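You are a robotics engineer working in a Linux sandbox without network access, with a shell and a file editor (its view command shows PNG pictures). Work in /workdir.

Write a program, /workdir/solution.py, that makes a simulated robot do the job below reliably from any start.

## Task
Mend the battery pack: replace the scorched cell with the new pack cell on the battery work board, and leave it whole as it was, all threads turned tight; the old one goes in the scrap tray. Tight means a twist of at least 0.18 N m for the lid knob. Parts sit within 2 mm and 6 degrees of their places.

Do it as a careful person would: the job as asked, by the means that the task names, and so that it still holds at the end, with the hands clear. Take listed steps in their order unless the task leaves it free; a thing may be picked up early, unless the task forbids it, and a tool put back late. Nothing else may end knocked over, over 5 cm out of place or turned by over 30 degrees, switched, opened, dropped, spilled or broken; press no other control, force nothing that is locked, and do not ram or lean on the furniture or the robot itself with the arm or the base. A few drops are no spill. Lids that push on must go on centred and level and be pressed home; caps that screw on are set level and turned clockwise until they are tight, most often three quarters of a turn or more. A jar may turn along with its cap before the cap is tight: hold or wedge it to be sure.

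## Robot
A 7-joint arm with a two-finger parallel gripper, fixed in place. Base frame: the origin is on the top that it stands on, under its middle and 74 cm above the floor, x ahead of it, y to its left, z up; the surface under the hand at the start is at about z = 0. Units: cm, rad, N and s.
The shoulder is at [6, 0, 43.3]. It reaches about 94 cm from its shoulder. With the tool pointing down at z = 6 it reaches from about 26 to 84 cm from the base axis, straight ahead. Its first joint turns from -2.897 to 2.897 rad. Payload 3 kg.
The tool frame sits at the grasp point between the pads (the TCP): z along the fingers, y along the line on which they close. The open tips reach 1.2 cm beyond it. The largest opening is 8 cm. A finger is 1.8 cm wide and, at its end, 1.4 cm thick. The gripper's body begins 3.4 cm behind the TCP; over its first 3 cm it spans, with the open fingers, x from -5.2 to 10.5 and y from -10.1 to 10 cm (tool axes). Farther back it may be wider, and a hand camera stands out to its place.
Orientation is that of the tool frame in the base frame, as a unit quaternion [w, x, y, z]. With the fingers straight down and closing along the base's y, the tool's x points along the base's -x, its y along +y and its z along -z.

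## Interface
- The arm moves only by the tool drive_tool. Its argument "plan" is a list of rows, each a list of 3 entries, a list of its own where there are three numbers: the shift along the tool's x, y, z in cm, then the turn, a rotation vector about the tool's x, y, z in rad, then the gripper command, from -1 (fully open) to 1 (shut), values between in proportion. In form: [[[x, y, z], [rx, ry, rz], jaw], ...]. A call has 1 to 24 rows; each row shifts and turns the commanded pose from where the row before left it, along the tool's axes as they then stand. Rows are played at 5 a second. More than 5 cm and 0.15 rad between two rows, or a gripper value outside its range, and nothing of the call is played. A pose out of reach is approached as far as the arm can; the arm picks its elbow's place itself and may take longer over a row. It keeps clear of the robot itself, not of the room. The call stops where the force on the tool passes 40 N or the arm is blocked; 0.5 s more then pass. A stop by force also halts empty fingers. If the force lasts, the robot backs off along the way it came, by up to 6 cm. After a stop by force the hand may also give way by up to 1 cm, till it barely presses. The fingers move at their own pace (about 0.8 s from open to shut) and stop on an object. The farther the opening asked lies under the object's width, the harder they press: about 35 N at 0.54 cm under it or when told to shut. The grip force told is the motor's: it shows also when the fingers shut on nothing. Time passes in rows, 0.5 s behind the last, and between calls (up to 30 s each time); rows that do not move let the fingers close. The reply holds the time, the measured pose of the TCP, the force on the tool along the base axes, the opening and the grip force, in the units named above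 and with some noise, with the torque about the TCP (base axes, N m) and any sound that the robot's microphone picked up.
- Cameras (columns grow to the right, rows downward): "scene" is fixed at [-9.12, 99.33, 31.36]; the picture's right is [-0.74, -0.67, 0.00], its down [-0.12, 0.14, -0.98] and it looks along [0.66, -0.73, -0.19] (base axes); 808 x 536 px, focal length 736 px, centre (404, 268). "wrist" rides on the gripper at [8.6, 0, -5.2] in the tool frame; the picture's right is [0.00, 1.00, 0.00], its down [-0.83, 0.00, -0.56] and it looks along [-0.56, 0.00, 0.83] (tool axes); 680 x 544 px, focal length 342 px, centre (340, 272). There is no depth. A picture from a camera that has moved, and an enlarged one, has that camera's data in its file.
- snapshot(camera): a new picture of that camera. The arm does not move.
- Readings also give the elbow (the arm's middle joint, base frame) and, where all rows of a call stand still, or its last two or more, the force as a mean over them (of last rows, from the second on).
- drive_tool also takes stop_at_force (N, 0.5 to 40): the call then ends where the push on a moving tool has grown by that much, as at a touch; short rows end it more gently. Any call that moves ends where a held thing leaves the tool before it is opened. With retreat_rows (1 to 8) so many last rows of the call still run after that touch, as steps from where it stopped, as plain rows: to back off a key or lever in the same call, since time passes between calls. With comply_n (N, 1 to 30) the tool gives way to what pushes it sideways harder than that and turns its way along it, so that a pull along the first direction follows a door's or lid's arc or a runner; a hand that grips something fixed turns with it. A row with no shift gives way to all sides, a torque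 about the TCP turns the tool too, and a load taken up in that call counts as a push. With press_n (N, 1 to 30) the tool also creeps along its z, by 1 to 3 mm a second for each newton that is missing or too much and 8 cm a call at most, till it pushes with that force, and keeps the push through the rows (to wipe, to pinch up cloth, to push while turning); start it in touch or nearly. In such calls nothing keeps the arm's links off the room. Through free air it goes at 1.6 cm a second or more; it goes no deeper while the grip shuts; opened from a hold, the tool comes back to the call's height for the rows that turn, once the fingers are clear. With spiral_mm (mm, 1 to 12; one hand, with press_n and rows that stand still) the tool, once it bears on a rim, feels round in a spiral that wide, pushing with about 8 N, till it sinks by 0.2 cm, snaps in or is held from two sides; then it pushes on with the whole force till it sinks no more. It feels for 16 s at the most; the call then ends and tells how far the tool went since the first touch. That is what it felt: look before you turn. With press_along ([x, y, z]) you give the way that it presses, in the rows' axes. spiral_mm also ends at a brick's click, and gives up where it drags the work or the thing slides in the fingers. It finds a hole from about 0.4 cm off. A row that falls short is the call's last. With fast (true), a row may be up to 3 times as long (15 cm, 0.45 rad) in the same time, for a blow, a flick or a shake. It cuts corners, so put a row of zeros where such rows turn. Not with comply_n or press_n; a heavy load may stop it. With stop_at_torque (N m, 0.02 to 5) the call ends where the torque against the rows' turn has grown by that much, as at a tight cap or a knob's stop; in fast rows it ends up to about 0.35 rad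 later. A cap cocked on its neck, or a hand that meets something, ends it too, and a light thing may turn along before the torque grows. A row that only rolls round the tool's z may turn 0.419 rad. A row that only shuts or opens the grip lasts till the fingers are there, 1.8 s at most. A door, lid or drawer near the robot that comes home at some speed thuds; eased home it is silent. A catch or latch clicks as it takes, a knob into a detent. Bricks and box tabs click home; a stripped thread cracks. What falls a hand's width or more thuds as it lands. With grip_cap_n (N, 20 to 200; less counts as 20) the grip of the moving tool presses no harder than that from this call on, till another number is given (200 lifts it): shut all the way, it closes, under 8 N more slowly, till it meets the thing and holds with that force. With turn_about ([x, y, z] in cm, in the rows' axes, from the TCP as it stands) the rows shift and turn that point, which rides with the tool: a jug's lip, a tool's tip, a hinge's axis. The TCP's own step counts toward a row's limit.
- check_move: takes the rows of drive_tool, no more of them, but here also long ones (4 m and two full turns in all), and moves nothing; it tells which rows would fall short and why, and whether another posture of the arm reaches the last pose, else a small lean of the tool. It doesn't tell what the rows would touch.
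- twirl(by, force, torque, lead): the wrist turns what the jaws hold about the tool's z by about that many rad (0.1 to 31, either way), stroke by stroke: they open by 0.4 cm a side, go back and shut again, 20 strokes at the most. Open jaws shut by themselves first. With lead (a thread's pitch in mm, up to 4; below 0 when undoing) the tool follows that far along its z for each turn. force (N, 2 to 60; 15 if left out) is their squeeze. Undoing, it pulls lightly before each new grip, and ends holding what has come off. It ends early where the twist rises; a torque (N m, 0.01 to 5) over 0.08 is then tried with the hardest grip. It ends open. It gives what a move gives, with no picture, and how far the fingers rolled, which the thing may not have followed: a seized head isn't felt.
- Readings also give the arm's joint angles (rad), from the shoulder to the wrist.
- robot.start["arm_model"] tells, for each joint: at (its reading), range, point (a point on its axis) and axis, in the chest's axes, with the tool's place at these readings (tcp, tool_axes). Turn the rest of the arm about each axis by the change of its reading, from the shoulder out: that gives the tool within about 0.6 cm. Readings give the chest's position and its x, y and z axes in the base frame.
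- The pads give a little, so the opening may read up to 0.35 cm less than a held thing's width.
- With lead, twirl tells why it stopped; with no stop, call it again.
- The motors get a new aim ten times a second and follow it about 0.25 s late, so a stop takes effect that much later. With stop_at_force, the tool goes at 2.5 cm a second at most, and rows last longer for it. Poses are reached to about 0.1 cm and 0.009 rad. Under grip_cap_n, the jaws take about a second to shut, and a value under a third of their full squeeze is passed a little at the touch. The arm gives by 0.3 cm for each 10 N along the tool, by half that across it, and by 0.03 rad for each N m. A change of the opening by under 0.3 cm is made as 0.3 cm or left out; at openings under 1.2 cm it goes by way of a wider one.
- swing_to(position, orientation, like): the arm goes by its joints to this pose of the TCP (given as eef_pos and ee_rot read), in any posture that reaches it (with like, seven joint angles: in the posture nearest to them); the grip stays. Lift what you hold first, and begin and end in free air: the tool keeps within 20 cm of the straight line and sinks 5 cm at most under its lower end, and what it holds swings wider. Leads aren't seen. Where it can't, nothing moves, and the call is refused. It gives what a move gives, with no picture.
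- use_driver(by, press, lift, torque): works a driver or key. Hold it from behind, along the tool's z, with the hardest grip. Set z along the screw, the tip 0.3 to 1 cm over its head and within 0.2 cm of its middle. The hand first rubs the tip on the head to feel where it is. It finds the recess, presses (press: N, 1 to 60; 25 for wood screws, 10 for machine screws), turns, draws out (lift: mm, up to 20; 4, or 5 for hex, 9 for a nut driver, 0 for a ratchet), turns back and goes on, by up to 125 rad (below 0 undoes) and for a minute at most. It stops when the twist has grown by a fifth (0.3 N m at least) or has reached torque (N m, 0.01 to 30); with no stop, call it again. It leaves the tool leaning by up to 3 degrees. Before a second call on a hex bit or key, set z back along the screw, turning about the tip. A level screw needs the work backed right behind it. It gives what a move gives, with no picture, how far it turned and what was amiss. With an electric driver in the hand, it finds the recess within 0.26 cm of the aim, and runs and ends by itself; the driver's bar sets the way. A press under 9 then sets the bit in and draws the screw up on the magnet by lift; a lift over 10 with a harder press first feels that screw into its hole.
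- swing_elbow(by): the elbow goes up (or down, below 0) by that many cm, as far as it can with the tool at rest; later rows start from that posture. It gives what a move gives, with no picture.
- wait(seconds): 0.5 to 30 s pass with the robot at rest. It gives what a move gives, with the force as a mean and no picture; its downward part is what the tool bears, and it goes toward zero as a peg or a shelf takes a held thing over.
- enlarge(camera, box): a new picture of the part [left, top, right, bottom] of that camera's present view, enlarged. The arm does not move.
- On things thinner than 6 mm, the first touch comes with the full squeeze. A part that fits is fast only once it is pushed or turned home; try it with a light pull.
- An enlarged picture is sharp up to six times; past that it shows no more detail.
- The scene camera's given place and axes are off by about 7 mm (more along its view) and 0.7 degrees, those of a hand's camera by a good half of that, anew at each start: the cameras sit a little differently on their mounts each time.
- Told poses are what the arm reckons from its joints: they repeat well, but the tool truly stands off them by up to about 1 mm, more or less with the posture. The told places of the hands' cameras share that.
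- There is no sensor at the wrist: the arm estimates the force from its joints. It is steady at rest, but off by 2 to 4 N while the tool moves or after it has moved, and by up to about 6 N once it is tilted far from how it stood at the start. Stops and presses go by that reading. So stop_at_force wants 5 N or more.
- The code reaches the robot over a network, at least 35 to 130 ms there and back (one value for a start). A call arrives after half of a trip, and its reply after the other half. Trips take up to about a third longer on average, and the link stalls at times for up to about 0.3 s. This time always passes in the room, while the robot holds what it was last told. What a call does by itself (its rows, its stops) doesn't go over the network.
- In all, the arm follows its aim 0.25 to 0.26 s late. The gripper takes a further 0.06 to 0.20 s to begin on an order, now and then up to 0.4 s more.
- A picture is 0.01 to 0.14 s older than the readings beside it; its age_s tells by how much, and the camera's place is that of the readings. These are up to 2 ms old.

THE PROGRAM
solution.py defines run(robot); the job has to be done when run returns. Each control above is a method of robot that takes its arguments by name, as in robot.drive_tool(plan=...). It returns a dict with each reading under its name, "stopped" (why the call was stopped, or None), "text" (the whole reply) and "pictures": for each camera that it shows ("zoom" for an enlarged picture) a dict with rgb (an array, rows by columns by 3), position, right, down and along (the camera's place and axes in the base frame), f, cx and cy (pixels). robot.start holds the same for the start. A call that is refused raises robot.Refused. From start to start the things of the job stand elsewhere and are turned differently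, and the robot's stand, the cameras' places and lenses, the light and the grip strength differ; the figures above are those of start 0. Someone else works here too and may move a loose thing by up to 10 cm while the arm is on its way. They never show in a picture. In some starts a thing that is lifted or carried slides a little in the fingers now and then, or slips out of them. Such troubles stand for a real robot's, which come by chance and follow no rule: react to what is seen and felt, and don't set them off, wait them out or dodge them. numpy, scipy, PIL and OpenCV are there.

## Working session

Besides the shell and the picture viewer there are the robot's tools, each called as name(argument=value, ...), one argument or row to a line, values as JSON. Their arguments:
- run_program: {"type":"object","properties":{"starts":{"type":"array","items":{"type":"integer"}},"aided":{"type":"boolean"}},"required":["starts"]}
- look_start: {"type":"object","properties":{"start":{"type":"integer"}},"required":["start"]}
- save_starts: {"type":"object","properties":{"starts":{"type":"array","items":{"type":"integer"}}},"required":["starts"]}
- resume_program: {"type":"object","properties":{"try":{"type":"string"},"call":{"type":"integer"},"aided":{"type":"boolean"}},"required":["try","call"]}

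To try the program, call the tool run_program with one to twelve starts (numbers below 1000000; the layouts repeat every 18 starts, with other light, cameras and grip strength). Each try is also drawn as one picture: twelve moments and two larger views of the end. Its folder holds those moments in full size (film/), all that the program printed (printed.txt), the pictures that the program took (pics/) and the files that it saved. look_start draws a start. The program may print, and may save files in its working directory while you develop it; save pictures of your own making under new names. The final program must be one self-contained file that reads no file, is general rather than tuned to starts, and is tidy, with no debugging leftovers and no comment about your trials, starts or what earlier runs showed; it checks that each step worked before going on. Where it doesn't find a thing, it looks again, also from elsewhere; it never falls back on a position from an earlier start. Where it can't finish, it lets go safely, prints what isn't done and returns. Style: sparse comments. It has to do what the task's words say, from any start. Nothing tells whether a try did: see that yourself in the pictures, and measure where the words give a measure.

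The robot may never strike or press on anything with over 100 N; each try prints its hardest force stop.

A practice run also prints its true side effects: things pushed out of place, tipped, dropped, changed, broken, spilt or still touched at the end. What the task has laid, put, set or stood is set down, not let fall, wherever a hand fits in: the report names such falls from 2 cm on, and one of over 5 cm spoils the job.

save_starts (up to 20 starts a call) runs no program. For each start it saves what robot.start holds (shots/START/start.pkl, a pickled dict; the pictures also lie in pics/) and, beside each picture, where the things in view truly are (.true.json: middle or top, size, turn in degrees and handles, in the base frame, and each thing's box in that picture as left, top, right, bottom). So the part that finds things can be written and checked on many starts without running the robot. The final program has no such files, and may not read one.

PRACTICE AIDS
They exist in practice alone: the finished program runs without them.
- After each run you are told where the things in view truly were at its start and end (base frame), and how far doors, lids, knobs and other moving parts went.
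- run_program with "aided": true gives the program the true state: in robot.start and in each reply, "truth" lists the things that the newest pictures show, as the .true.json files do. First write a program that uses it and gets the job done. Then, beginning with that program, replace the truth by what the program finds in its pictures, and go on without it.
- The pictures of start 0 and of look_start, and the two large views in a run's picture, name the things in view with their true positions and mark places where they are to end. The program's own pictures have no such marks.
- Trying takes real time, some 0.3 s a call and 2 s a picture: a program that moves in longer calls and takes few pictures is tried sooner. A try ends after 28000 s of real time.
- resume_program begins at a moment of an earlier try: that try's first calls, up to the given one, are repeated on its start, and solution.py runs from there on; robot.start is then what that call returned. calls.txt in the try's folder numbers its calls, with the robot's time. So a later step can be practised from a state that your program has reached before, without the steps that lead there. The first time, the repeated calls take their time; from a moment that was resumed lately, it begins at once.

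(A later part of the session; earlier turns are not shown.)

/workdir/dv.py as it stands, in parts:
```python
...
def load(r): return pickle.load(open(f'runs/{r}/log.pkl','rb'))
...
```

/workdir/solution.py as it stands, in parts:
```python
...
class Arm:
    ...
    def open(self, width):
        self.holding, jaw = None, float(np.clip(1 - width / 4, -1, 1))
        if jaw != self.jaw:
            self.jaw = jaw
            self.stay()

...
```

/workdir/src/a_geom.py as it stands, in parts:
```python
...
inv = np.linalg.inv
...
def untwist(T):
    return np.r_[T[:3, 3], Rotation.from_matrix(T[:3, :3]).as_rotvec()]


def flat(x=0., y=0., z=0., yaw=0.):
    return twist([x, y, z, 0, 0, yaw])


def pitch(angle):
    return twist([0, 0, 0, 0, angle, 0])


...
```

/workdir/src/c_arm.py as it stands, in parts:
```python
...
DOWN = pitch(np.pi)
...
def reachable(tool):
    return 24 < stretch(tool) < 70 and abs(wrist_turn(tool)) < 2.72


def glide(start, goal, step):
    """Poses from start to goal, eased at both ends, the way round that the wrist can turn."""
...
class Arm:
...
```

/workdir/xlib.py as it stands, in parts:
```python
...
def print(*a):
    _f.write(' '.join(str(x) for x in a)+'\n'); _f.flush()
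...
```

```bash
cd /workdir && sed -n 420,741p src/d_job.py; cat src/z_dev.py
```

```text
    def stand_up(self, body):
        """Stands a lying cell on its minus end: takes it with the hand leaning one way and leaves it leaning the other."""
        if body.shape is not CELL:
            raise Trouble(f'the {body.name} has fallen over')
        if not self.plus_end_known(body):
            return
        axis = body.T[:3, 2]
        body.T = flat(*body.T[:3, 3], np.arctan2(axis[1], axis[0])) @ ON_END
        slanted = flat(-.8, 0, 4.6) @ pitch(-np.pi / 4) @ DOWN
        space, opening = self.space(body), body.shape.width + 1.4
        try:
            if np.isfinite(space.cost(body.T @ slanted, opening)):
                grasp = slanted
                options = [(cost + space.cost(T @ grasp, opening) + .3 * abs(wrist_turn(T @ grasp) - wrist_turn(body.T @ grasp)), T)
                           for place, cost in self.free_places(body)[:60:2] for T in CELL.variants(place)[::2]]
            else:
                grasps = [flat(-.55, 0, 3.25) @ inv(ON_END) @ flat(yaw=yaw) @ DOWN for yaw in (0, np.pi)]
                grasp = min(grasps, key=lambda grasp: space.cost(body.T @ grasp, opening))
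                if not np.isfinite(space.cost(body.T @ grasp, opening)):
                    raise Trouble('the hand finds no room round the new cell')
                options = [(cost + space.cost(T @ grasp, opening) + space.cost(T @ slanted, opening), T) for T, cost in
                           self.free_places(body, ON_END, list(np.arange(-3, 5) * TURN / 8))[:300]]
            cost, goal = min(options, key=lambda option: option[0], default=(np.inf, None))
            if not np.isfinite(cost):
                raise Trouble('there is no room to stand the new cell up')
            if self.approach(body, grasp):
                if self.seize(body):
                    self.arm.rise(3)
                    self.set_down(goal)
                else:
                    self.let_go(opening)
        except Lost:
            self.recover()

    def plus_end_known(self, cell):
        """Looks at both ends of a lying cell, and turns its frame so that z points to the one with the white ring."""
        axis, whiteness = cell.T[:3, 2], []
        for end, way in ((CELL_LENGTH, 1), (0, -1)):
            view = self.view_of(cell.middle + 3 * way * axis, 10, np.arctan2(*(-way * axis)[1::-1]))
            if not self.measure(cell, [view]):
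                self.search(cell)
                return False
            ring = sample(view.rgb, view.project(apply(cell.T, lift(circle(.53), end))))
            whiteness.append(np.median(ring.min(1)))
        if whiteness[1] > whiteness[0]:
            cell.T = cell.T @ flat(z=CELL_LENGTH) @ INVERTED
        return True

    # Opening the pack

    def over_knob(self, knob, turn):
        """The grasp on a knob that has the wrist turned so far from its middle."""
        return inv(knob.T) @ upright(knob.T[:3, 3] + [0, 0, KNOB.holds[0]], mid_heading(knob.T[:3, 3]) + turn)

    def reach_knob(self, knob, turn):
        """Brings the open fingers round a knob on its stud, with the wrist turned so far from its middle."""
        arm = self.arm
        arm.open(KNOB.width + 1.3)
        for attempt in range(3):
            self.travel(flat(z=3 + 2 * attempt) @ knob.T @ self.over_knob(knob, turn))
            if self.measure(knob, [arm.look()]):
                tool = knob.T @ self.over_knob(knob, turn)
                if arm.go(flat(z=1.5) @ tool, tool, step=.6, stop_at_force=10):
                    arm.settle(tool)
                    return
                arm.rise(3)
        raise Trouble('a lid knob could not be reached')

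    def grip_knob(self, **options):
        if abs(self.arm.close(**options) - KNOB.width) > .35:
            raise Trouble('a lid knob is not between the fingers')

    def unscrew(self, knob):
        """Turns a knob off its stud and ends holding it."""
        arm = self.arm
        self.reach_knob(knob, -STROKE / 2)
        for stroke in range(9):
            self.grip_knob()
            arm.roll(STROKE, THREAD * STROKE / TURN)
            knob.T = flat(z=THREAD * STROKE / TURN * (stroke < 5)) @ knob.T
            if stroke >= 4 and self.comes_off(knob):
                return
            arm.open(KNOB.width + 1.2)
            arm.roll(-STROKE)
        raise Trouble('a lid knob does not come off')

    def comes_off(self, knob):
        """Lifts the gripped knob a little and sees whether the pack stays behind."""
        arm = self.arm
        stud = knob.T[:3, 3].copy()
        knob.T = flat(*arm.pose[:2, 3], arm.pose[2, 3] - KNOB.holds[0])
        if not self.seize(knob):
            raise Trouble('a lid knob is not between the fingers')
        before = arm.look()
        fit([before], [(self.lid, [.1, .1, .05, 0, .005, .005])], self.things(self.lid), (.3, .12, .06))
        arm.rise(.5, step=.25)
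        after, lid = arm.look(), Body(LID, self.lid.T)
        knob.T = after.tool @ self.grip
        fit([after], [(lid, [.02, .02, .3, .005, .03, .002])], self.things(self.lid), (.5, .25, .12, .06))
        if apply(lid.T @ inv(self.lid.T), stud)[2] - stud[2] < .17:
            return True
        arm.rise(-.5, step=.25)
        self.held = None
        return False

    def put_aside(self, body, clearance):
        """Draws the held part straight up off the pack and parks it."""
        try:
            self.arm.rise(clearance, step=.6)
            self.park()
        except Lost:
            self.recover()

    def open_pack(self):
        for knob in self.knobs:
            try:
                self.unscrew(knob)
                self.put_aside(knob, 1)
            except Lost:
                self.recover()
        for part in (self.lid, self.contact):
            self.pick(part)
            self.put_aside(part, STUD_TOP + 1 - part.T[2, 3])

    # Changing the cell

    def ring_brightness(self, view):
        rings = [apply(self.seat(x, CELL_SEAT), lift(circle(.53), 6.45)) for x in SLOTS]
        return np.array([np.median(sample(view.rgb, view.project(ring)).min(1)) for ring in rings])

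    def find_scorched(self):
        """The slot whose cell has no white ring."""
        for _ in range(3):
            rings = self.ring_brightness(self.inspect_case())
            if np.sort(rings)[0] < .5 * np.sort(rings)[1]:
                slot = int(rings.argmin())
                self.cells = [Body(CELL, self.seat(x, CELL_SEAT)) for i, x in enumerate(SLOTS) if i != slot]
                self.old.T = self.seat(SLOTS[slot], CELL_SEAT)
                return slot
            self.view_of(self.case.T[:3, 3], 20, heading(self.arm.aim) + np.pi)
        raise Trouble('the scorched cell was not made out')

    def tray_places(self):
        return [(T, .1 * np.hypot(x, y)) for x in np.linspace(-4, 4, 5) for y in (-2.4, 0, 2.4)
                for T in OLD_CELL.variants(self.tray.T @ flat(x, y, .4))[::2]]

    def scrap_old(self):
        old = self.old
        if not self.measure(self.tray, [self.view_of(self.tray.middle, 20, heading(self.arm.aim))]):
            self.search(self.tray)
        goal = self.pick(old, self.tray_places)
        self.arm.rise(7.3, step=.8)
        self.set_down(goal)

    # Closing the pack

    def lower_on(self, seat, entry, feel):
        """Lowers the held part to its seat, which it first meets with its foot at the height entry."""
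        arm, part = self.arm, self.held
        tool, depth = self.tool_for(seat), entry + .25 - seat[2, 3]
        if not arm.go(flat(z=depth + 1) @ tool, flat(z=depth) @ tool, step=.8, stop_at_force=10):
            return False
        arm.settle(flat(z=depth) @ tool, self.grip[:3, 3], turn=part.shape.order == 1)

        def left():
            return (arm.pose @ self.grip)[2, 3] - seat[2, 3]

        arm.rise(-left() - .1, step=.3, stop_at_force=9)
        if left() > .12 and feel:
            arm.stay(10, press_n=8, spiral_mm=2)
            arm.rise(-left() - .1, step=.3, stop_at_force=9)
        return left() < .12

    def mount(self, part, x, z, entry, aside=0.):
        """Fetches a part and puts it in its place in the pack."""
        arm = self.arm
        self.inspect_case()

        def seats():
            return [(T, 0) for T in part.shape.variants(self.seat(x, z))]

        for _ in range(6):
            try:
                seat = self.pick(part, seats)
                arm.rise(1.5, step=.7)
                hover = max(entry, CELL_SEAT + CELL_LENGTH) + 1.2 - z
                for attempt in range(4):
                    self.travel(self.case.T @ flat(0, aside, hover) @ inv(self.case.T) @ self.tool_for(seat))
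                    view = self.check_grip()
                    if attempt:
                        self.measure(self.case, [view], .3)
                        seat = max((T for T, _ in seats()), key=lambda T: T[:3, 0] @ seat[:3, 0])
                    arm.go(flat(z=hover) @ self.tool_for(seat), step=1.5)
                    if self.lower_on(seat, entry, attempt > 0):
                        break
                    arm.rise(z + hover - (arm.pose @ self.grip)[2, 3], step=.6)
                else:
                    self.park()
                    self.inspect_case()
                    continue
                self.let_go()
            except Lost:
                self.recover()
                self.inspect_case()
                continue
            if self.sits(part, x, z):
                return
        raise Trouble(f'the {part.name} is not in its place')

    def sits(self, part, x, z):
        view = self.inspect_case()
        part.T = seat = self.seat(x, z)
        if part.shape is KNOB:
            self.align_lobes(part, [view])
        tip = .03 * (part.shape.order == 1)
        quality = fit([view], [(part, [.2, .2, .2, 0, tip, tip])], self.things(part))[0]
        miss = untwist(inv(seat) @ part.T)
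        if quality > .4 and norm(miss[:2]) < .2 and abs(miss[2]) < .2 and tilt(part.T) < .04:
            return True
        if quality < .4:
            self.search(part)
        return False

    def start_knob(self, knob, x):
        """Fetches a knob, sets it on its stud and gives it its first turn."""
        arm, rest = self.arm, KNOB_SEAT + 4 * THREAD
        for _ in range(6):
            try:
                self.inspect_case()
                self.pick(knob)
                arm.rise(1.5, step=.7)
                for attempt in range(4):
                    stud = self.seat(x, rest)[:3, 3]
                    yaw = mid_heading(stud) + STROKE / 2 + wrap(heading(arm.pose @ self.grip) - heading(arm.pose))
                    seat = flat(*stud, yaw)
                    self.travel(flat(z=1.4) @ self.tool_for(seat))
                    view = self.check_grip()
                    if self.lower_on(seat, STUD_TOP, attempt > 0):
                        break
                    arm.rise(1.2, step=.6)
                else:
                    self.park()
                    continue
                axis = flat(*(arm.aim @ self.grip)[:3, 3])
                start = inv(axis) @ arm.aim
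                arm.follow([axis @ flat(z=-s * THREAD * STROKE / TURN, yaw=-s * STROKE) @ start
                            for s in np.linspace(0, 1, 41)[1:]])
                knob.T, self.held = arm.pose @ self.grip, None
                knob.T = flat(*knob.T[:3, 3], heading(knob.T))
                arm.open(arm.opening + 1.3)
                return
            except Lost:
                self.recover()
        raise Trouble('a lid knob could not be set on its stud')

    def run_down(self, knob, strokes):
        arm = self.arm
        for _ in range(strokes):
            arm.roll(STROKE)
            arm.settle(knob.T @ flat(z=KNOB.holds[0]))
            self.grip_knob()
            arm.roll(-5.2, -THREAD * 5.2 / TURN)
            knob.T = flat(z=-THREAD * 5.2 / TURN) @ knob.T
            arm.open(KNOB.width + 1.2)
            arm.roll(-.2)

    def tighten(self, knob):
        """Turns a knob till it holds against the fingers' twist."""
        arm = self.arm
        self.reach_knob(knob, STROKE / 2)
        for _ in range(8):
            if wrist_turn(arm.aim) < -1.5:
                arm.roll(STROKE / 2 - wrist_turn(arm.aim))
            arm.settle(knob.T @ flat(z=KNOB.holds[0]))
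            self.grip_knob(grip_cap_n=35)
            if arm.roll(-2 - wrist_turn(arm.aim), 0, .12, stop_at_torque=.3):
                arm.open(KNOB.width + 1.2)
                continue
            self.align_lobes(knob, [arm.look()])
            before = heading(knob.T)
            arm.roll(-.4, 0, .1)
            arm.stay(3)
            twist_held = arm.reply['ft_torque'][2]
            arm.open(KNOB.width + 1.2)
            arm.stay(3)
            twist_held -= arm.reply['ft_torque'][2]
            quality = self.align_lobes(knob, [arm.look()])
            followed = -wrap(heading(knob.T) - before + .25, TURN / 8) + .25
            print('tighten', round(twist_held, 2), round(followed, 2), round(quality, 2))
            if quality > .5 and followed < .2:
                arm.rise(4, step=1.2)
                return
        raise Trouble('a lid knob does not get tight')

    def close_pack(self):
        self.mount(self.contact, 0, CONTACT_SEAT, STUD_TOP - .2)
        self.mount(self.lid, 0, LID_SEAT, STUD_TOP)
        for knob, x in zip(self.knobs, (-STUD_X, STUD_X)):
            self.start_knob(knob, x)
            self.run_down(knob, 3)
            self.arm.rise(4, step=1.2)
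        for knob in (*self.knobs[::-1], self.knobs[1]):
            self.tighten(knob)
        self.inspect_case()

    def mend(self):
        self.survey()
        self.open_pack()
        slot = self.find_scorched()
        self.scrap_old()
        self.mount(self.new, SLOTS[slot], CELL_SEAT, SLOT_RIM, aside=-2.3)
        self.close_pack()
        self.arm.rise(8, step=2)


def run(robot):
    job = Job(robot)
    try:
        job.mend()
    except Trouble as trouble:
        print('Not done:', trouble)


import time as _time, pickle as _pickle, traceback as _tb, builtins as _b
np.set_printoptions(suppress=True, precision=3, linewidth=200)
_f = open('log.txt', 'w')
def print(*a):
    _f.write(' '.join(str(x) for x in a) + '\n'); _f.flush()
class _Robot:
    def __init__(s, r):
        s.r, s.start, s.Refused, s.n, s.rec, s.t0, s.job, s.truth = r, r.start, r.Refused, 0, [], _time.time(), None, None
        s.rec.append(('start', {}, s.slim(r.start)))
    def slim(s, r):
        r = dict(r)
        if r.get('pictures'): r['pictures'] = {c: {k: v for k, v in p.items() if k != 'rgb'} for c, p in r['pictures'].items()}
        return r
    def __getattr__(s, name):
        def call(**k):
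            r = getattr(s.r, name)(**k); s.n += 1; s.rec.append((name, k, s.slim(r)))
            if r.get('truth'): s.truth = r['truth']
            if 'eef_pos' in r:
                extra = [l for l in r['text'].split('\n') if l and not l.startswith(('chest', 'elbow', 'truth', 'time', 'eef', 'ee_', 'force', 'mean', 'ft_', 'grip_', 'joint', 'stops so'))]
                a = s.job.arm; w, x, y, z = r['ee_rot']; T = frame(r['eef_pos'], Rotation.from_quat([x, y, z, w]).as_matrix())
                loc = s.job.local(T[:3, 3]) if s.job.bench.T is not None else T[:3, 3]
                print(f"#{s.n} {r['time']} {name[:5]} {len(k.get('plan', ()))}", {a: b for a, b in k.items() if a != 'plan'} or '', loc.round(2), 'w%.2f' % wrist_turn(T), 'e', (T - a.aim)[:3, 3].round(2), (untwist(T @ inv(a.aim))[3:] * 1e3).round(), 'F', r['force'], r['ft_torque'][2], 'g', r['grip_width'], r['grip_force'], 'q7', r['joint angles'][6], ' | '.join(extra)[:160])
            else: print(f'#{s.n} {name}', '' if name == 'snapshot' else r['text'][:300])
            return r
        return call
def _pose(job, T):
    if T is None or job.bench.T is None: return None
    L = inv(job.bench.T) @ T
    return np.r_[L[:3, 3], np.degrees([heading(L), tilt(L)])].round(2)
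def _wrap(name):
    fn = getattr(Job, name)
    def w(self, *a, **k):
        b = a[0] if a and isinstance(a[0], Body) else self.held
        nm = (b.name or 'case') if b else ''
        t = _time.process_time()
        if name not in _QUIET: print('>>', name, nm)
        r = fn(self, *a, **k)
        print('<<', name, nm, r if isinstance(r, (bool, int, float, np.bool_, np.floating)) else '', _pose(self, b.T) if b else '', 'cpu %.1f' % (_time.process_time() - t),
              *(('grip', (untwist(DOWN @ self.grip @ flat(yaw=-heading(DOWN @ self.grip))) * [1, 1, 1, 57.3, 57.3, 57.3])[:5].round(2), 'seen', (untwist(DOWN @ self.seen_grip @ flat(yaw=-heading(DOWN @ self.seen_grip))) * [1, 1, 1, 57.3, 57.3, 57.3])[:5].round(2), round(self.grip_quality, 2)) if name in ('seize', 'check_grip') and self.held else ()))
        if name == 'survey': print('CAM', untwist(self.arm.camera.fix), self.arm.camera.gain, self.bench.T[:3, 3], _pose(self, self.tray.T), _pose(self, self.new.T))
        if name == 'recover' or name == 'search': print('TRUTH', [(t['name'], self.local(t['centre']).round(1), t.get('tilt')) for t in self.robot.truth or () if 'centre' in t and t['name'][:4] != 'batt'])
        return r
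    setattr(Job, name, w)
_QUIET = ('measure', 'seize', 'check_grip', 'recognise', 'choose', 'comes_off', 'sits')
for _n in 'survey search recognise measure choose approach seize check_grip pick set_down park recover stand_up unscrew comes_off find_scorched scrap_old lower_on mount sits start_knob run_down tighten'.split():
    if hasattr(Job, _n): _wrap(_n)
_fit = fit
def fit(views, loose, *a, **k):
    q = _fit(views, loose, *a, **k)
    import sys
    who = sys._getframe(1).f_code.co_name
    if who not in ('align_lobes', '<genexpr>'): print('   fit', who, np.round(q, 2))
    return q
_init = Job.__init__
def _i(self, robot): robot.job = self; _init(self, robot)
Job.__init__ = _i
_run = run
def run(robot):
    r = _Robot(robot)
    try: _run(r)
    except Exception: print(_tb.format_exc()); _b.print('EXC', _tb.format_exc()[-300:])
    finally:
        print('END', r.n, 'calls', round(_time.time() - r.t0), 's real')
        _pickle.dump(r.rec, open('rec.pkl', 'wb'))
```

```bash
cd /workdir; cat t11.py; cat rp.py; cat dv.py; cat x2.py; cat tr.py; cat mont.py; ls runs
```

```text
import rp,dv,sys,re,ast,time
from rp import *
g=lib('a_geom','b_see','c_arm','d_world'); globals().update({k:v for k,v in g.items() if not k.startswith('__')})
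SH={'lid knob':KNOB,'lid':LID,'contact board':CONTACT,'scorched cell':OLD_CELL,'new cell':CELL}
def camera(run):
    L=open(f'runs/{run}/log.txt').read(); m=re.search(r'CAM \[([^]]*)\] \[([^]]*)\]',L)
    c=Camera(); c.fix=twist([float(x) for x in m[1].split()]); c.gain=np.array(m[2].split(),np.float32); return c
def observer(rec,cam):
    o=Observer(Fake(rec,0)); o.arm.camera=cam
    views=[View(pic(x),cam,8.) for n,k,x in rec[:15] if n=='snapshot' and 'wrist' in x['pictures']]
    t=[t for t in views and rec[4][2]['truth'] if t['name']=='cell case'][0]; b=[t for t in rec[4][2]['truth'] if t['name']=='battery work board'][0]
    d=np.array(b['centre'])-t['centre']; o.assume_pack(flat(*t['centre'][:2],0,np.arctan2(d[1],d[0])-np.pi/2))
    cam.fix=np.eye(4); ok=o.measure_pack(views)
    o.contact.T=o.seat(0,CONTACT_SEAT); o.cells=[Body(CELL,o.seat(x,CELL_SEAT)) for x in SLOTS]; o.map_ground(views)
    return o,views,ok
if __name__=='__main__':
  ims=[];lab=[]
  for s in map(int,sys.argv[1:]):
    run=f'010_start{s}'; rec=records(run); cam=camera(run); L=open(f'runs/{run}/log.txt').read().split('\n')
    o,views,ok=observer(rec,cam); t0=time.time()
    print(s,ok,[(o.recognise(b,views),b.T is not None and o.local(b.middle).round(2),b.T is not None and round(np.degrees(tilt(b.T)))) for b in (o.tray,o.new)],round(time.time()-t0,1))
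    bodies=[*o.knobs,o.lid,o.contact,o.old,o.new]
    for j,l in enumerate(L):
        if l.startswith('DROP'):
            b=bodies.pop(0); i=int(l.split()[1])
            idx=[int(x.split()[1]) for x in L[j:j+40] if x.startswith('VIEW')][:3]
            b.T=None
            if b is o.old: o.cells.pop(3)
            if len(idx)<3: continue
            views=[View(pic(rec[k][2]),cam,8.) for k in idx]; t0=time.time()
            r=o.rough_poses(b,[View(pic(rec[i][2]),cam,8.)]); t1=time.time()
            ok=o.recognise(b,views)
            ts=[t for t in rec[idx[-1]][2]['truth'] if t['name']=={'lid':'pack lid','new cell':'pack cell'}.get(b.name,b.name)]
            if ok:
                t=min(ts,key=lambda t:norm(t['centre']-b.middle))
                print('  ',b.name,i,'rough',r and (round(r[0][0],2),round(norm(apply(r[0][1],b.shape.middle)-b.middle),1)),'err',(b.middle-t['centre']).round(2),'tilt',round(np.degrees(tilt(b.T))),t['tilt'],o.local(b.middle).round(1),round(t1-t0,1),round(time.time()-t1,1))
            else: print('  ',b.name,i,'rough',r and round(r[0][0],2),'NOT FOUND',[(o.local(t['centre']).round(1),t['tilt']) for t in ts][:2])
"""replay a recorded try with the code it ran (or the present one) and stop at a call; gives job + module dict"""
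import pickle,glob,re,numpy as np,os,sys
from PIL import Image
from dv import lib,overlay,crop
from mont import mont
class Stop(BaseException): pass
def records(run):
    rec=pickle.load(open(f'/workdir/runs/{run}/rec.pkl','rb'))
    files={c:sorted(glob.glob(f'/workdir/runs/{run}/pics/*_{c}.png'),key=lambda f:int(os.path.basename(f).split('_')[0])) for c in('wrist','scene','zoom')}
    for n,k,x in rec:
        for c,p in (x.get('pictures') or {}).items():
            p['file']=files[c].pop(0)
    return rec
def pic(x,c='wrist'):
    p=dict(x['pictures'][c]); p['rgb']=np.array(Image.open(p['file']).convert('RGB')); return p
class Fake:
    class Refused(Exception): pass
    def __init__(s,rec,stop): s.rec,s.n,s.stop=rec,0,stop; s.start=s.full(rec[0][2])
    def full(s,x):
        x=dict(x)
        if x.get('pictures'): x['pictures']={c:pic(x,c) for c in x['pictures']}
        return x
    def __getattr__(s,name):
        def call(**k):
            s.n+=1
            if s.n>s.stop or s.n>=len(s.rec): raise Stop
            n,kk,x=s.rec[s.n]
            if n!=name: print('diverged at',s.n,name,n); raise Stop
            return s.full(x)
        return call
def replay(run,stop=10**9,own=True):
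    rec=records(run)
    if own:
        src=open(f'/workdir/runs/{run}/solution.py').read().split('import time as _time')[0]; g={}; exec(compile(src,'sol','exec'),g)
    else: g=lib('a_geom','b_see','c_arm','d_job')
    r=Fake(rec,stop); job=g['Job'](r)
    try: job.mend()
    except Stop: pass
    except g['Trouble'] as t: print('Trouble',t)
    return job,g,rec
def view_at(job,g,rec,i):
    op=[x['grip_width'] for n,k,x in rec[:i+1] if 'grip_width' in x][-1]
    return g['View'](pic(rec[i][2]),job.arm.camera,op)
import pickle,numpy as np,cv2
from mont import mont
from scipy.spatial.transform import Rotation as Rot
RUNS=['007_start4','007_start6','007_start7','007_start22','007_start24','007_start25','006_start3','006_start6']
def load(r): return pickle.load(open(f'runs/{r}/log.pkl','rb'))
def crop(im,u,v,h,s=4):
    M=np.array([[1/s,0,u-h],[0,1/s,v-h]],float)
    return cv2.warpAffine(im,M,(int(2*h*s),int(2*h*s)),flags=cv2.INTER_CUBIC|cv2.WARP_INVERSE_MAP)
import json,time
np.set_printoptions(suppress=True,linewidth=200,precision=3)
def lib(*names):
    g={}
    for n in names: exec(compile(open(f'src/{n}.py').read(),f'src/{n}.py','exec'),g)
    return g
def truth(i,cam='scene'):
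    t=json.load(open(f'shots/{i}/pics/000_{cam}.true.json'))
    return t if isinstance(t,list) else [v for v in t.values() if isinstance(v,list) and v and isinstance(v[0],dict)][0]
def th(tr,name): return [t for t in tr if t['name']==name]
def overlay(g,view,bodies,others=(),reach=.08,s=2):
    im=cv2.resize(np.clip(view.rgb,0,255).astype(np.uint8),None,fx=s,fy=s,interpolation=cv2.INTER_CUBIC)
    for b in bodies:
        rows,n=g['observe'](view,b,[o for o in (*bodies,*others) if o is not b],reach)
        uv=view.project(g['apply'](b.T,rows[:,:3])); m=((uv-rows[:,3:5])*rows[:,5:7]).sum(1)
        for p,r,mm in zip(uv,rows,m):
            cv2.circle(im,tuple((((p+.5)*s-.5)*16).astype(int)),14,(0,255,0) if r[7]>.3 and abs(mm)<1.2 else (255,255,0) if r[7]>.3 else (0,128,255),-1,cv2.LINE_AA,4)
    c=cv2.resize(view.clear(),None,fx=s,fy=s); im[(c>.2)&(c<.8)]=(255,0,255)
    return im

def _zoom(job):
    arm = job.arm; v = arm.look()
    uv = v.project(apply(v.tool @ job.grip, job.held.shape.corners))
    lo, hi = np.maximum(uv.min(0) - 25, 0), np.minimum(uv.max(0) + 25, [680, 544])
    r = job.robot.enlarge(camera='wrist', box=[int(lo[0]), int(lo[1]), int(hi[0]), int(hi[1])])
    print('ZOOM', job.robot.n, job.held.name, lo, hi, list(r.keys()), {k: (x.shape if k == 'rgb' else x) for k, x in r['pictures']['zoom'].items()}, 'grip', job.grip.tolist())

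def _drop(job, rng, clearance):
    arm, body = job.arm, job.held
    _zoom(job)
    arm.rise(clearance, step=.6)
    z = max(arm.aim[2, 3], (13.2 if body.shape.order < 9 else 18.5) + .8 * (body.shape is not KNOB))
    arm.rise(z - arm.aim[2, 3], step=2)
    _zoom(job)
    a = rng.uniform(-np.pi, 0.3); d = rng.uniform(4, 13)
    here = job.local(arm.aim[:3, 3]); here[:2] = np.clip(here[:2], [-9, -3], [9, 3])
    p = apply(job.bench.T, [here[0] + (d + 5) * np.cos(a), max(here[1] + (d + 5) * np.sin(a), -17), z])
    poses = glide(arm.aim, frame(p, arm.aim[:3, :3]), 2.5)
    rows, aim = [], arm.aim
    for i, T in enumerate(poses):
        st = untwist(inv(aim) @ T); aim = T
        rows.append([st[:3].tolist(), st[3:].tolist(), 1. if i < len(poses) - 5 else float(1 - (arm.opening + .9) / 4)])
    arm.reply = job.robot.drive_tool(plan=rows); arm.aim = arm.reading; arm.holding = None; job.held = None; arm.jaw = 0.
    body.T = None
    arm.open(8); arm.rise(22 - arm.aim[2, 3], step=2)
    job.view_of(p, 27, heading(arm.aim))
    ts = [t for t in job.robot.truth if t['name'] == {'lid': 'pack lid', 'new cell': 'pack cell'}.get(body.name, body.name) or body.name == 'new cell' and t['name'].startswith('new')]
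    known = [b.middle for b in job.things() if b.shape is body.shape]
    ts = [t for t in ts if all(norm(np.array(t['centre']) - k) > 1 for k in known)]
    print('DROP', job.robot.n, body.name, job.local(p).round(1), [(job.local(t['centre']).round(1), t) for t in ts])
    if not ts: return
    t = min(ts, key=lambda t: norm(np.array(t['centre']) - p)); c = np.array(t['centre'])
    if c[2] < -5: return
    y0 = heading(arm.aim)
    for turn in (0, 2.1, -2.1):
        job.view_of(c, 18, y0 + turn); print('VIEW', job.robot.n, body.name)
    body.T = flat(*c) @ flat(*-body.shape.middle)
    v = View(job.robot.rec[-1][2]['pictures']['wrist'] | {'rgb': np.zeros((544, 680, 3))}, arm.camera)
    u = v.project(c); h = 55 if body.shape.order > 1 else 130
    try: job.robot.enlarge(camera='wrist', box=[int(max(u[0] - h, 0)), int(max(u[1] - h, 0)), int(min(u[0] + h, 680)), int(min(u[1] + h, 544))])
    except job.robot.Refused as e: print(e)
    job.hazard = job.hazard or (body.shape.order == 1 and c[2] > 5)

def _mend(job):
    rng = np.random.default_rng(int(abs(job.robot.start['eef_pos'][0] * 1000 + job.robot.start['eef_pos'][1] * 77)))
    job.hazard = False
    job.survey()
    for knob in job.knobs:
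        job.unscrew(knob); _drop(job, rng, 1)
    for part in (job.lid, job.contact):
        job.pick(part); _drop(job, rng, STUD_TOP + 1 - part.T[2, 3])
        if job.hazard: return
    job.find_scorched()
    job.pick(job.old); _drop(job, rng, 7.3)
    job.pick(job.new); _drop(job, rng, 1.5)
Job.mend = _mend
import pickle,sys,numpy as np
r=sys.argv[1]; a,b=int(sys.argv[2]),int(sys.argv[3]); names=sys.argv[4:]
rec=pickle.load(open(f'runs/{r}/rec.pkl','rb'))
for i,(n,k,x) in enumerate(rec):
    if a<=i<=b and n=='snapshot' and x.get('truth'):
        print(i,[ {kk:v for kk,v in t.items() if kk in('name','centre','turn','tilt','size','top')} for t in x['truth'] if any(s in t['name'] for s in names)])
import sys
from PIL import Image, ImageDraw
def mont(files,out,cols,w=None,labels=None):
    ims=[Image.open(f).convert('RGB') if isinstance(f,str) else (f if isinstance(f,Image.Image) else Image.fromarray(f)) for f in files]
    if w: ims=[i.resize((w,int(i.height*w/i.width)),Image.LANCZOS) for i in ims]
    W=max(i.width for i in ims);H=max(i.height for i in ims)
    rows=(len(ims)+cols-1)//cols
    M=Image.new('RGB',(W*cols,H*rows))
    for k,i in enumerate(ims):
        M.paste(i,((k%cols)*W,(k//cols)*H))
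        if labels: ImageDraw.Draw(M).text(((k%cols)*W+3,(k//cols)*H+3),str(labels[k]),fill=(255,255,0))
    M.save(out)
if __name__=='__main__':
    mont(sys.argv[4:],sys.argv[1],int(sys.argv[2]),int(sys.argv[3]) or None,[f[-28:] for f in sys.argv[4:]])
002_start1
003_start1
004_start1
005_start1
006_start3
006_start6
007_start22
007_start24
007_start25
007_start4
007_start6
007_start7
008_start1
008_start3
008_start6
009_start0
009_start15
009_start16
009_start3
009_start7
009_start8
010_start20
010_start23
010_start27
010_start28
010_start29
010_start30
010_start31
010_start32
```

```bash
cd /workdir && grep -n "check_move" -r x1.py xlib.py old/* runs/*/solution.py | head; grep -h -i -m3 "short" runs/*/printed.txt runs/*/log.txt 2>/dev/null | cut -c1-400 | head -12; python3 - <<'E'
import pickle
s=pickle.load(open('shots/0/start.pkl','rb'))
print(s['arm_model'])
E
```

```text
>> drive_tool {} time: 130.0 | eef_pos: [57.89, 4.59, 16.22] | ee_rot: [-0.006, 0.76, 0.649, 0.0] | force: [0.4, 1.8, 0.2] | ft_torque: [-0.2, -0.18, 0.04] | grip_width: 2.73 | grip_force: 28.2 | joint angles: [-1.213, 1.276, 1.307, 2.189, -1.459, 1.185, -3.644] | out of reach, approached as far as the arm can: row 4 (row 4: joint 7 at its end (1 is at the shoulder); short by 0.3 cm and 0.087 rad)
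>> drive_tool {} time: 137.2 | eef_pos: [69.04, 14.21, 16.39] | ee_rot: [0.006, 0.759, 0.651, 0.014] | force: [0.6, 1.1, 2.2] | ft_torque: [-0.18, -0.13, 0.0] | grip_width: 4.03 | grip_force: 0.1 | joint angles: [-0.827, 1.522, 1.4, 1.745, -1.571, 1.37, -3.643] | out of reach, approached as far as the arm can: row 1 (row 1: joint 7 at its end (1 is at the shoulder); short by 0.1 cm and 0.07 rad) |
>> drive_tool {} time: 140.3 | eef_pos: [68.98, 14.25, 12.2] | ee_rot: [0.006, 0.759, 0.651, 0.013] | force: [2.2, 0.2, 2.7] | ft_torque: [0.03, -0.15, 0.19] | grip_width: 2.7 | grip_force: 29.1 | joint angles: [-0.787, 1.478, 1.274, 1.717, -1.538, 1.241, -3.644] | out of reach, approached as far as the arm can: row 1 (row 1: joint 7 at its end (1 is at the shoulder); short by 0.0 cm and 0.384 rad
    if np.linalg.norm(a.p-p)>1 and 'stop_at_force' not in k: a.save(); raise RuntimeError('short')
RuntimeError: short
    if np.linalg.norm(s.p-p)>1 and 'stop_at_force' not in k and 'press_n' not in k: s.save(); raise RuntimeError('short')
RuntimeError: short
    if np.linalg.norm(s.p-p)>1 and 'stop_at_force' not in k and 'press_n' not in k: s.save(); raise RuntimeError('short')
RuntimeError: short
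    if np.linalg.norm(s.p-p)>1 and 'stop_at_force' not in k and 'press_n' not in k: s.save(); raise RuntimeError('short')
RuntimeError: short
#40 49.8 147 drive {'stop_at_torque': 1.0} [59.31, 4.58, 12.3] e[-0.05  0.02  0.  ][-1.00e+00  3.00e+00  1.96e+03] F [-4.6, -0.6, 0.1] Tz 0.19 g 2.65 28.4 q7 2.072 out of reach, approached as far as the arm can: row 5 (row 5: joint 7 at its end (1 is at the shoulder); short by 0.0 cm and 0.052 rad)
{'at': [1.19747, -0.04468, 0.01745, 2.40786, 0.00105, 0.77859, 1.21318], 'range': [[-2.86234, 2.86234], [-1.72788, 1.72788], [-2.86234, 2.86234], [0.10472, 3.03687], [-2.86234, 2.86234], [-0.57596, 3.12414], [-3.64774, 2.07694]], 'point': [[6.0, 0.0, 0.0], [6.0, 0.0, 0.0], [5.48, -1.32, 31.57], [8.36, 6.41, 31.94], [19.81, 37.18, 10.39], [19.81, 37.18, 10.39], [22.89, 45.43, -0.31]], 'axis': [[0.0, 0.0, 1.0], [-0.9311, 0.3648, 0.0], [-0.0163, -0.0417, 0.999], [-0.9373, 0.3484, -0.0008], [0.2452, 0.658, -0.712], [-0.9371, 0.3492, 0.0], [0.0, -0.0001, -1.0]], 'slides': [False, False, False, False, False, False, False], 'tcp': [22.89, 45.43, -10.31], 'tool_axes': [[-1.0, -0.0009, 0.0], [-0.0009, 1.0, -0.0001], [0.0, -0.0001, -1.0]]}
```

```bash
cd /workdir && grep -v "^   fit" runs/009_start16/log.txt | grep -n -A45 ">> stand_up" | cut -c1-200 | head -70; tail -1 runs/009_start*/log.txt
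```

```text
215:>> stand_up new cell
216-#147 271.2 drive 15  [-23.12  -5.47   9.98] w-0.92 e [ 0.04 -0.03 -0.02] [3. 3. 2.] F [0.9, 1.0, 2.1] 0.03 g 3.15 0.1 q7 0.356 
217-#148 snapshot 
218-<< measure new cell True [-21.06 -11.35   0.91 108.47  90.  ] cpu 0.0
219-#149 276.8 drive 24  [-21.22 -10.97   9.95] w2.10 e [ 0.07 -0.06 -0.05] [-2.  0.  8.] F [-0.1, 1.5, -0.1] -0.09 g 3.15 0.1 q7 -2.192 
220-#150 277.9 drive 2  [-21.08 -11.28   9.99] w2.23 e [ 0.16 -0.06 -0.01] [-2.  0.  1.] F [-0.4, 0.8, -0.3] -0.09 g 3.15 0.1 q7 -2.318 
221-#151 snapshot 
222-<< measure new cell True [-21.07 -11.3    0.91 108.45  90.  ] cpu 0.0
223->> approach new cell
224-#152 280.1 drive 1  [-21.09 -11.27   9.98] w2.23 e [ 0.15 -0.06 -0.02] [-2.  0.  1.] F [-0.3, 0.9, -0.2] -0.1 g 3.15 0.1 q7 -2.316 
225-#153 285.6 drive 24  [-22.08  -8.29   9.97] w-0.87 e [ 0.03 -0.02 -0.04] [-1. -4.  4.] F [1.4, 0.6, 0.0] -0.06 g 3.15 0.1 q7 0.323 
226-#154 286.8 drive 3  [-22.14  -8.34   6.41] w-0.90 e [ 0.07 -0.11 -0.05] [-0. -0.  8.] F [1.9, 0.7, 0.8] -0.03 g 3.15 0.0 q7 0.367 
227-#155 snapshot 
228-<< measure new cell True [-21.03 -11.39   0.91 108.59  90.  ] cpu 0.0
229-#156 288.4 drive 4  [-22.05  -8.4    3.86] w-0.90 e [ 0.08 -0.05 -0.1 ] [-0. -0.  5.] F [1.9, 0.7, 1.5] 0.02 g 3.15 0.1 q7 0.375 
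230-#157 290.5 drive 7 {'stop_at_force': 10} [-22.08  -8.33   1.4 ] w-0.90 e [ 0.01 -0.02 -0.06] [-0. -0.  5.] F [2.0, 1.4, 1.4] 0.05 g 3.15 0.0 q7 0.38 
231-#158 291.3 drive 1  [-22.    -8.41   1.44] w-0.90 e [ 0.08 -0.04 -0.06] [-0. -0.  5.] F [0.6, 0.5, 1.5] -0.05 g 3.15 0.0 q7 0.38 
232-#159 292.2 drive 1  [-22.04  -8.4    1.44] w-0.90 e [ 0.07 -0.08 -0.07] [-0. -0.  5.] F [1.0, 0.6, 2.0] -0.09 g 3.15 0.1 q7 0.38 
233-#160 293.0 drive 1  [-22.04  -8.39   1.44] w-0.90 e [ 0.07 -0.11 -0.08] [-0. -0.  5.] F [0.9, 0.7, 2.1] -0.09 g 3.15 0.0 q7 0.38 
234-#161 293.9 drive 1  [-21.97  -8.34   1.55] w-0.91 e [ 0.09 -0.06  0.02] [-0. -0.  5.] F [1.4, 0.1, 0.6] -0.12 g 3.15 0.0 q7 0.38 
235-#162 294.7 drive 1  [-21.96  -8.31   1.41] w-0.91 e [ 0.08 -0.   -0.05] [-0. -0.  5.] F [2.0, -0.3, 1.5] -0.06 g 3.15 0.1 q7 0.38 
236-#163 295.6 drive 1  [-22.02  -8.4    1.45] w-0.90 e [ 0.11 -0.06 -0.05] [-0. -0.  5.] F [1.4, 0.7, 1.4] -0.09 g 3.15 0.1 q7 0.379 
237-#164 296.4 drive 1  [-22.09  -8.37   1.5 ] w-0.90 e [ 0.06 -0.12 -0.01] [-1. -2.  5.] F [1.3, 0.1, -0.7] -0.01 g 3.15 0.1 q7 0.379 
238-<< approach new cell True [-21.03 -11.39   0.91 108.59  90.  ] cpu 0.1
239-#165 297.8 drive 2  [-22.09  -8.32   1.45] w-0.90 e [ 0.02 -0.08 -0.06] [-0. -0.  5.] F [2.1, 0.7, -0.1] 0.01 g 1.66 42.8 q7 0.379 
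240-#166 snapshot 
241-<< seize new cell True [-21.07 -11.48   0.88 108.59  89.51] cpu 0.0 grip [  3.36  -0.02  -0.56  -0.49 -89.64] seen [  3.42  -0.01  -0.59  -0.26 -89.9 ] 0.39
242-#167 299.7 drive 5  [-22.07  -8.32   4.47] w-0.90 e [ 0.04 -0.07 -0.04] [-0. -0.  5.] F [2.3, 0.9, -2.4] -0.12 g 1.66 42.4 q7 0.368 
243->> set_down new cell
244-#168 305.1 drive 24  [-24.06  -0.26   4.81] w1.87 e [ 0.05 -0.14 -0.04] [2. 1. 1.] F [2.8, 0.8, -1.0] -0.02 g 1.7 43.3 q7 -1.644 
245-#169 snapshot 
246-<< check_grip new cell  [-24.12   3.     4.32 -89.79  89.41] cpu 0.0 grip [  3.18  -0.01  -0.52  -0.21 -88.84] seen [  3.25  -0.    -0.55   0.02 -89.1 ] 0.39
247-#170 306.9 drive 5 {'stop_at_force': 12} [-24.07  -0.04   3.59] w1.87 e [ 0.02 -0.1   0.03] [1. 3. 1.] F [1.8, 0.0, 1.6] 0.13 g 1.7 43.3 q7 -1.634 
248-#171 308.6 drive 5 {'stop_at_force': 8} [-24.05  -0.07   2.91] w1.87 e [ 0.05 -0.11  0.25] [-3. -2.  4.] F [-1.1, 1.9, 6.2] -0.01 g 1.7 42.8 q7 -1.588 
249-#172 310.5 drive 1  [-24.06  -0.08   2.91] w1.87 e [ 0.05 -0.12  0.25] [-3. -2.  4.] F [1.5, 1.0, 0.4] 0.02 g 3.11 0.0 q7 -1.587 
250-#173 312.3 drive 6  [-24.04  -0.06   6.62] w1.87 e [ 0.05 -0.1  -0.05] [-4. -4.  4.] F [2.2, 1.5, -2.7] -0.16 g 3.11 0.0 q7 -1.724 
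251-<< set_down new cell  [-24.11   3.17   2.31 -89.78  90.  ] cpu 0.1
252-<< stand_up new cell  [-24.11   3.17   2.31 -89.78  90.  ] cpu 1.6
253:>> stand_up new cell
254-#174 313.4 drive 2  [-24.17  -3.18   9.97] w1.91 e [ 0.02 -0.13 -0.03] [3. 2. 3.] F [0.4, 3.0, -0.3] -0.11 g 3.11 0.2 q7 -1.927 
255-#175 snapshot 
256-<< measure new cell True [-24.15   3.37   2.31 -89.98  90.  ] cpu 0.0
257-#176 319.0 drive 24  [-24.22   2.96   9.95] w-1.27 e [ 0.02 -0.11 -0.05] [ 2. -0.  3.] F [2.0, 0.3, 0.1] -0.04 g 3.11 0.1 q7 0.585 
258-#177 320.0 drive 2  [-24.21   2.95   9.94] w-1.31 e [ 0.09 -0.16 -0.06] [ 2. -0.  2.] F [2.4, -0.6, 0.6] -0.07 g 3.11 0.1 q7 0.609 
259-#178 snapshot 
260-<< measure new cell True [-24.19   3.3    2.31 -89.65  90.  ] cpu 0.0
261->> approach new cell
262-#179 322.4 drive 1  [-24.22   2.95   9.94] w-1.31 e [ 0.09 -0.17 -0.06] [ 2. -0.  2.] F [2.4, -0.5, 0.6] -0.08 g 3.11 0.0 q7 0.609 
263-#180 323.4 drive 2  [-24.22  -0.06   7.85] w-1.27 e [ 0.05 -0.11 -0.01] [ 2. -0.  0.] F [0.4, 0.9, 0.6] 0.04 g 3.11 0.0 q7 0.578 
264-#181 snapshot 
265-<< measure new cell True [-24.14  -3.25   2.31  90.34  90.  ] cpu 0.0
266-#182 325.0 drive 4  [-24.19  -0.08   5.35] w-1.27 e [ 0.04 -0.08 -0.01] [ 2. -0.  3.] F [0.2, 1.1, 1.7] -0.03 g 3.11 0.0 q7 0.576 
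267-#183 327.3 drive 8 {'stop_at_force': 10} [-24.24  -0.09   2.86] w-1.27 e [ 0.01 -0.12 -0.  ] [ 2. -0.  2.] F [1.6, 1.5, 0.4] 0.0 g 3.11 0.0 q7 0.574 
268-#184 328.1 drive 1  [-24.09  -0.07   2.85] w-1.27 e [ 0.06 -0.1  -0.  ] [ 2. -0.  2.] F [1.8, -0.2, 1.1] -0.05 g 3.11 0.1 q7 0.578 
269-#185 329.0 drive 1  [-24.1   -0.06   2.84] w-1.27 e [ 0.07 -0.11 -0.  ] [ 2. -0.  2.] F [1.8, -0.2, 1.2] -0.06 g 3.11 0.1 q7 0.578 
270-<< approach new cell True [-24.14  -3.25   2.31  90.34  90.  ] cpu 0.1
271-#186 330.4 drive 2  [-24.1   -0.08   2.85] w-1.27 e [ 0.08 -0.12  0.01] [ 2. -0.  2.] F [1.9, -0.2, 1.4] -0.06 g 1.66 43.1 q7 0.578 
272-#187 snapshot 
273-<< seize new cell True [-24.12  -3.24   2.28  90.34  89.49] cpu 0.1 grip [  3.18  -0.    -0.57  -0.27 -89.61] seen [  3.15  -0.01  -0.55  -0.4  -89.44] 0.94
274-#188 332.2 drive 5  [-24.12  -0.03   5.8 ] w-1.27 e [ 0.03 -0.1  -0.04] [ 2. -0.  2.] F [1.6, 0.7, -2.9] -0.09 g 1.66 42.9 q7 0.574 
275->> set_down new cell
276-#189 337.7 drive 24  [-24.05  -0.07   5.81] w1.83 e [ 0.05 -0.13 -0.03] [1. 0. 4.] F [0.5, 1.3, -0.3] -0.09 g 1.66 43.0 q7 -1.653 
277-#190 338.8 drive 2  [-24.07   0.01   4.84] w1.86 e [-0.02 -0.08 -0.01] [ 0.  1. -0.] F [0.8, 0.5, 1.7] 0.05 g 1.66 43.1 q7 -1.644 
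278-#191 snapshot 
279-<< check_grip new cell  [-24.1    3.22   4.18 -89.92  90.69] cpu 0.0 grip [  3.2   -0.    -0.71  -0.13 -90.22] seen [  3.17  -0.01  -0.69  -0.27 -90.06] 0.94
280-#192 340.4 drive 4 {'stop_at_force': 12} [-24.06  -0.06   3.8 ] w1.87 e [ 0.03 -0.12 -0.03] [1. 1. 3.] F [2.1, 1.1, -1.4] -0.03 g 1.66 42.9 q7 -1.578 
281-#193 342.3 drive 6 {'stop_at_force': 8} [-24.06  -0.05   3.02] w1.86 e [ 0.02 -0.11  0.09] [1. 1. 3.] F [1.3, 0.8, 0.8] 0.02 g 1.66 43.2 q7 -1.543 stopped in row 6: the force on the tool changed b
282-#194 343.4 drive 1  [-24.06  -0.05   3.02] w1.86 e [ 0.02 -0.11 -0.  ] [1. 1. 3.] F [1.2, 0.9, 0.7] 0.03 g 3.07 0.0 q7 -1.543 
283-#195 345.2 drive 6  [-24.06  -0.01   7.  ] w1.86 e [-0.01 -0.09 -0.02] [1. 1. 3.] F [2.2, 0.7, -1.1] -0.25 g 3.07 0.1 q7 -1.71 
284-<< set_down new cell  [-24.11   3.17   2.31 -89.76  90.  ] cpu 0.1tail: option used in invalid context -- 1
```

```bash
cd /workdir && cp solution.py old/x2_solution.py && cat src/a_geom.py src/b_see.py src/c_arm.py > solution.py && cat >> solution.py <<'E'

def run(robot):
    arm = Arm(robot)
    import time
    for r, lean, yaw in ((50,0,0),(30,-.8,0),(30,.8,0),(33,-.8,0),(40,-.8,0),(40,.8,np.pi/2),(40,-.8,np.pi/2),(35,.8,np.pi),(35,-.8,np.pi),(75,.8,0),(90,0,0)):
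        goal = flat(r,0,3,yaw) @ pitch(lean) @ DOWN
        poses = glide(arm.aim, goal, 20)
        poses = poses[3::4] + poses[-1:]
        rows=[];a=arm.aim
        for p in poses:
            s=untwist(inv(a)@p);a=p;rows.append([s[:3].tolist(),s[3:].tolist(),-1])
        t=time.time()
        x=robot.check_move(plan=rows)
        print(r,lean,round(yaw,1),len(rows),reachable(goal),{k:v for k,v in x.items() if k!='text'},x['text'][:330],round(time.time()-t,2))
E
```

```text
(no output)
```

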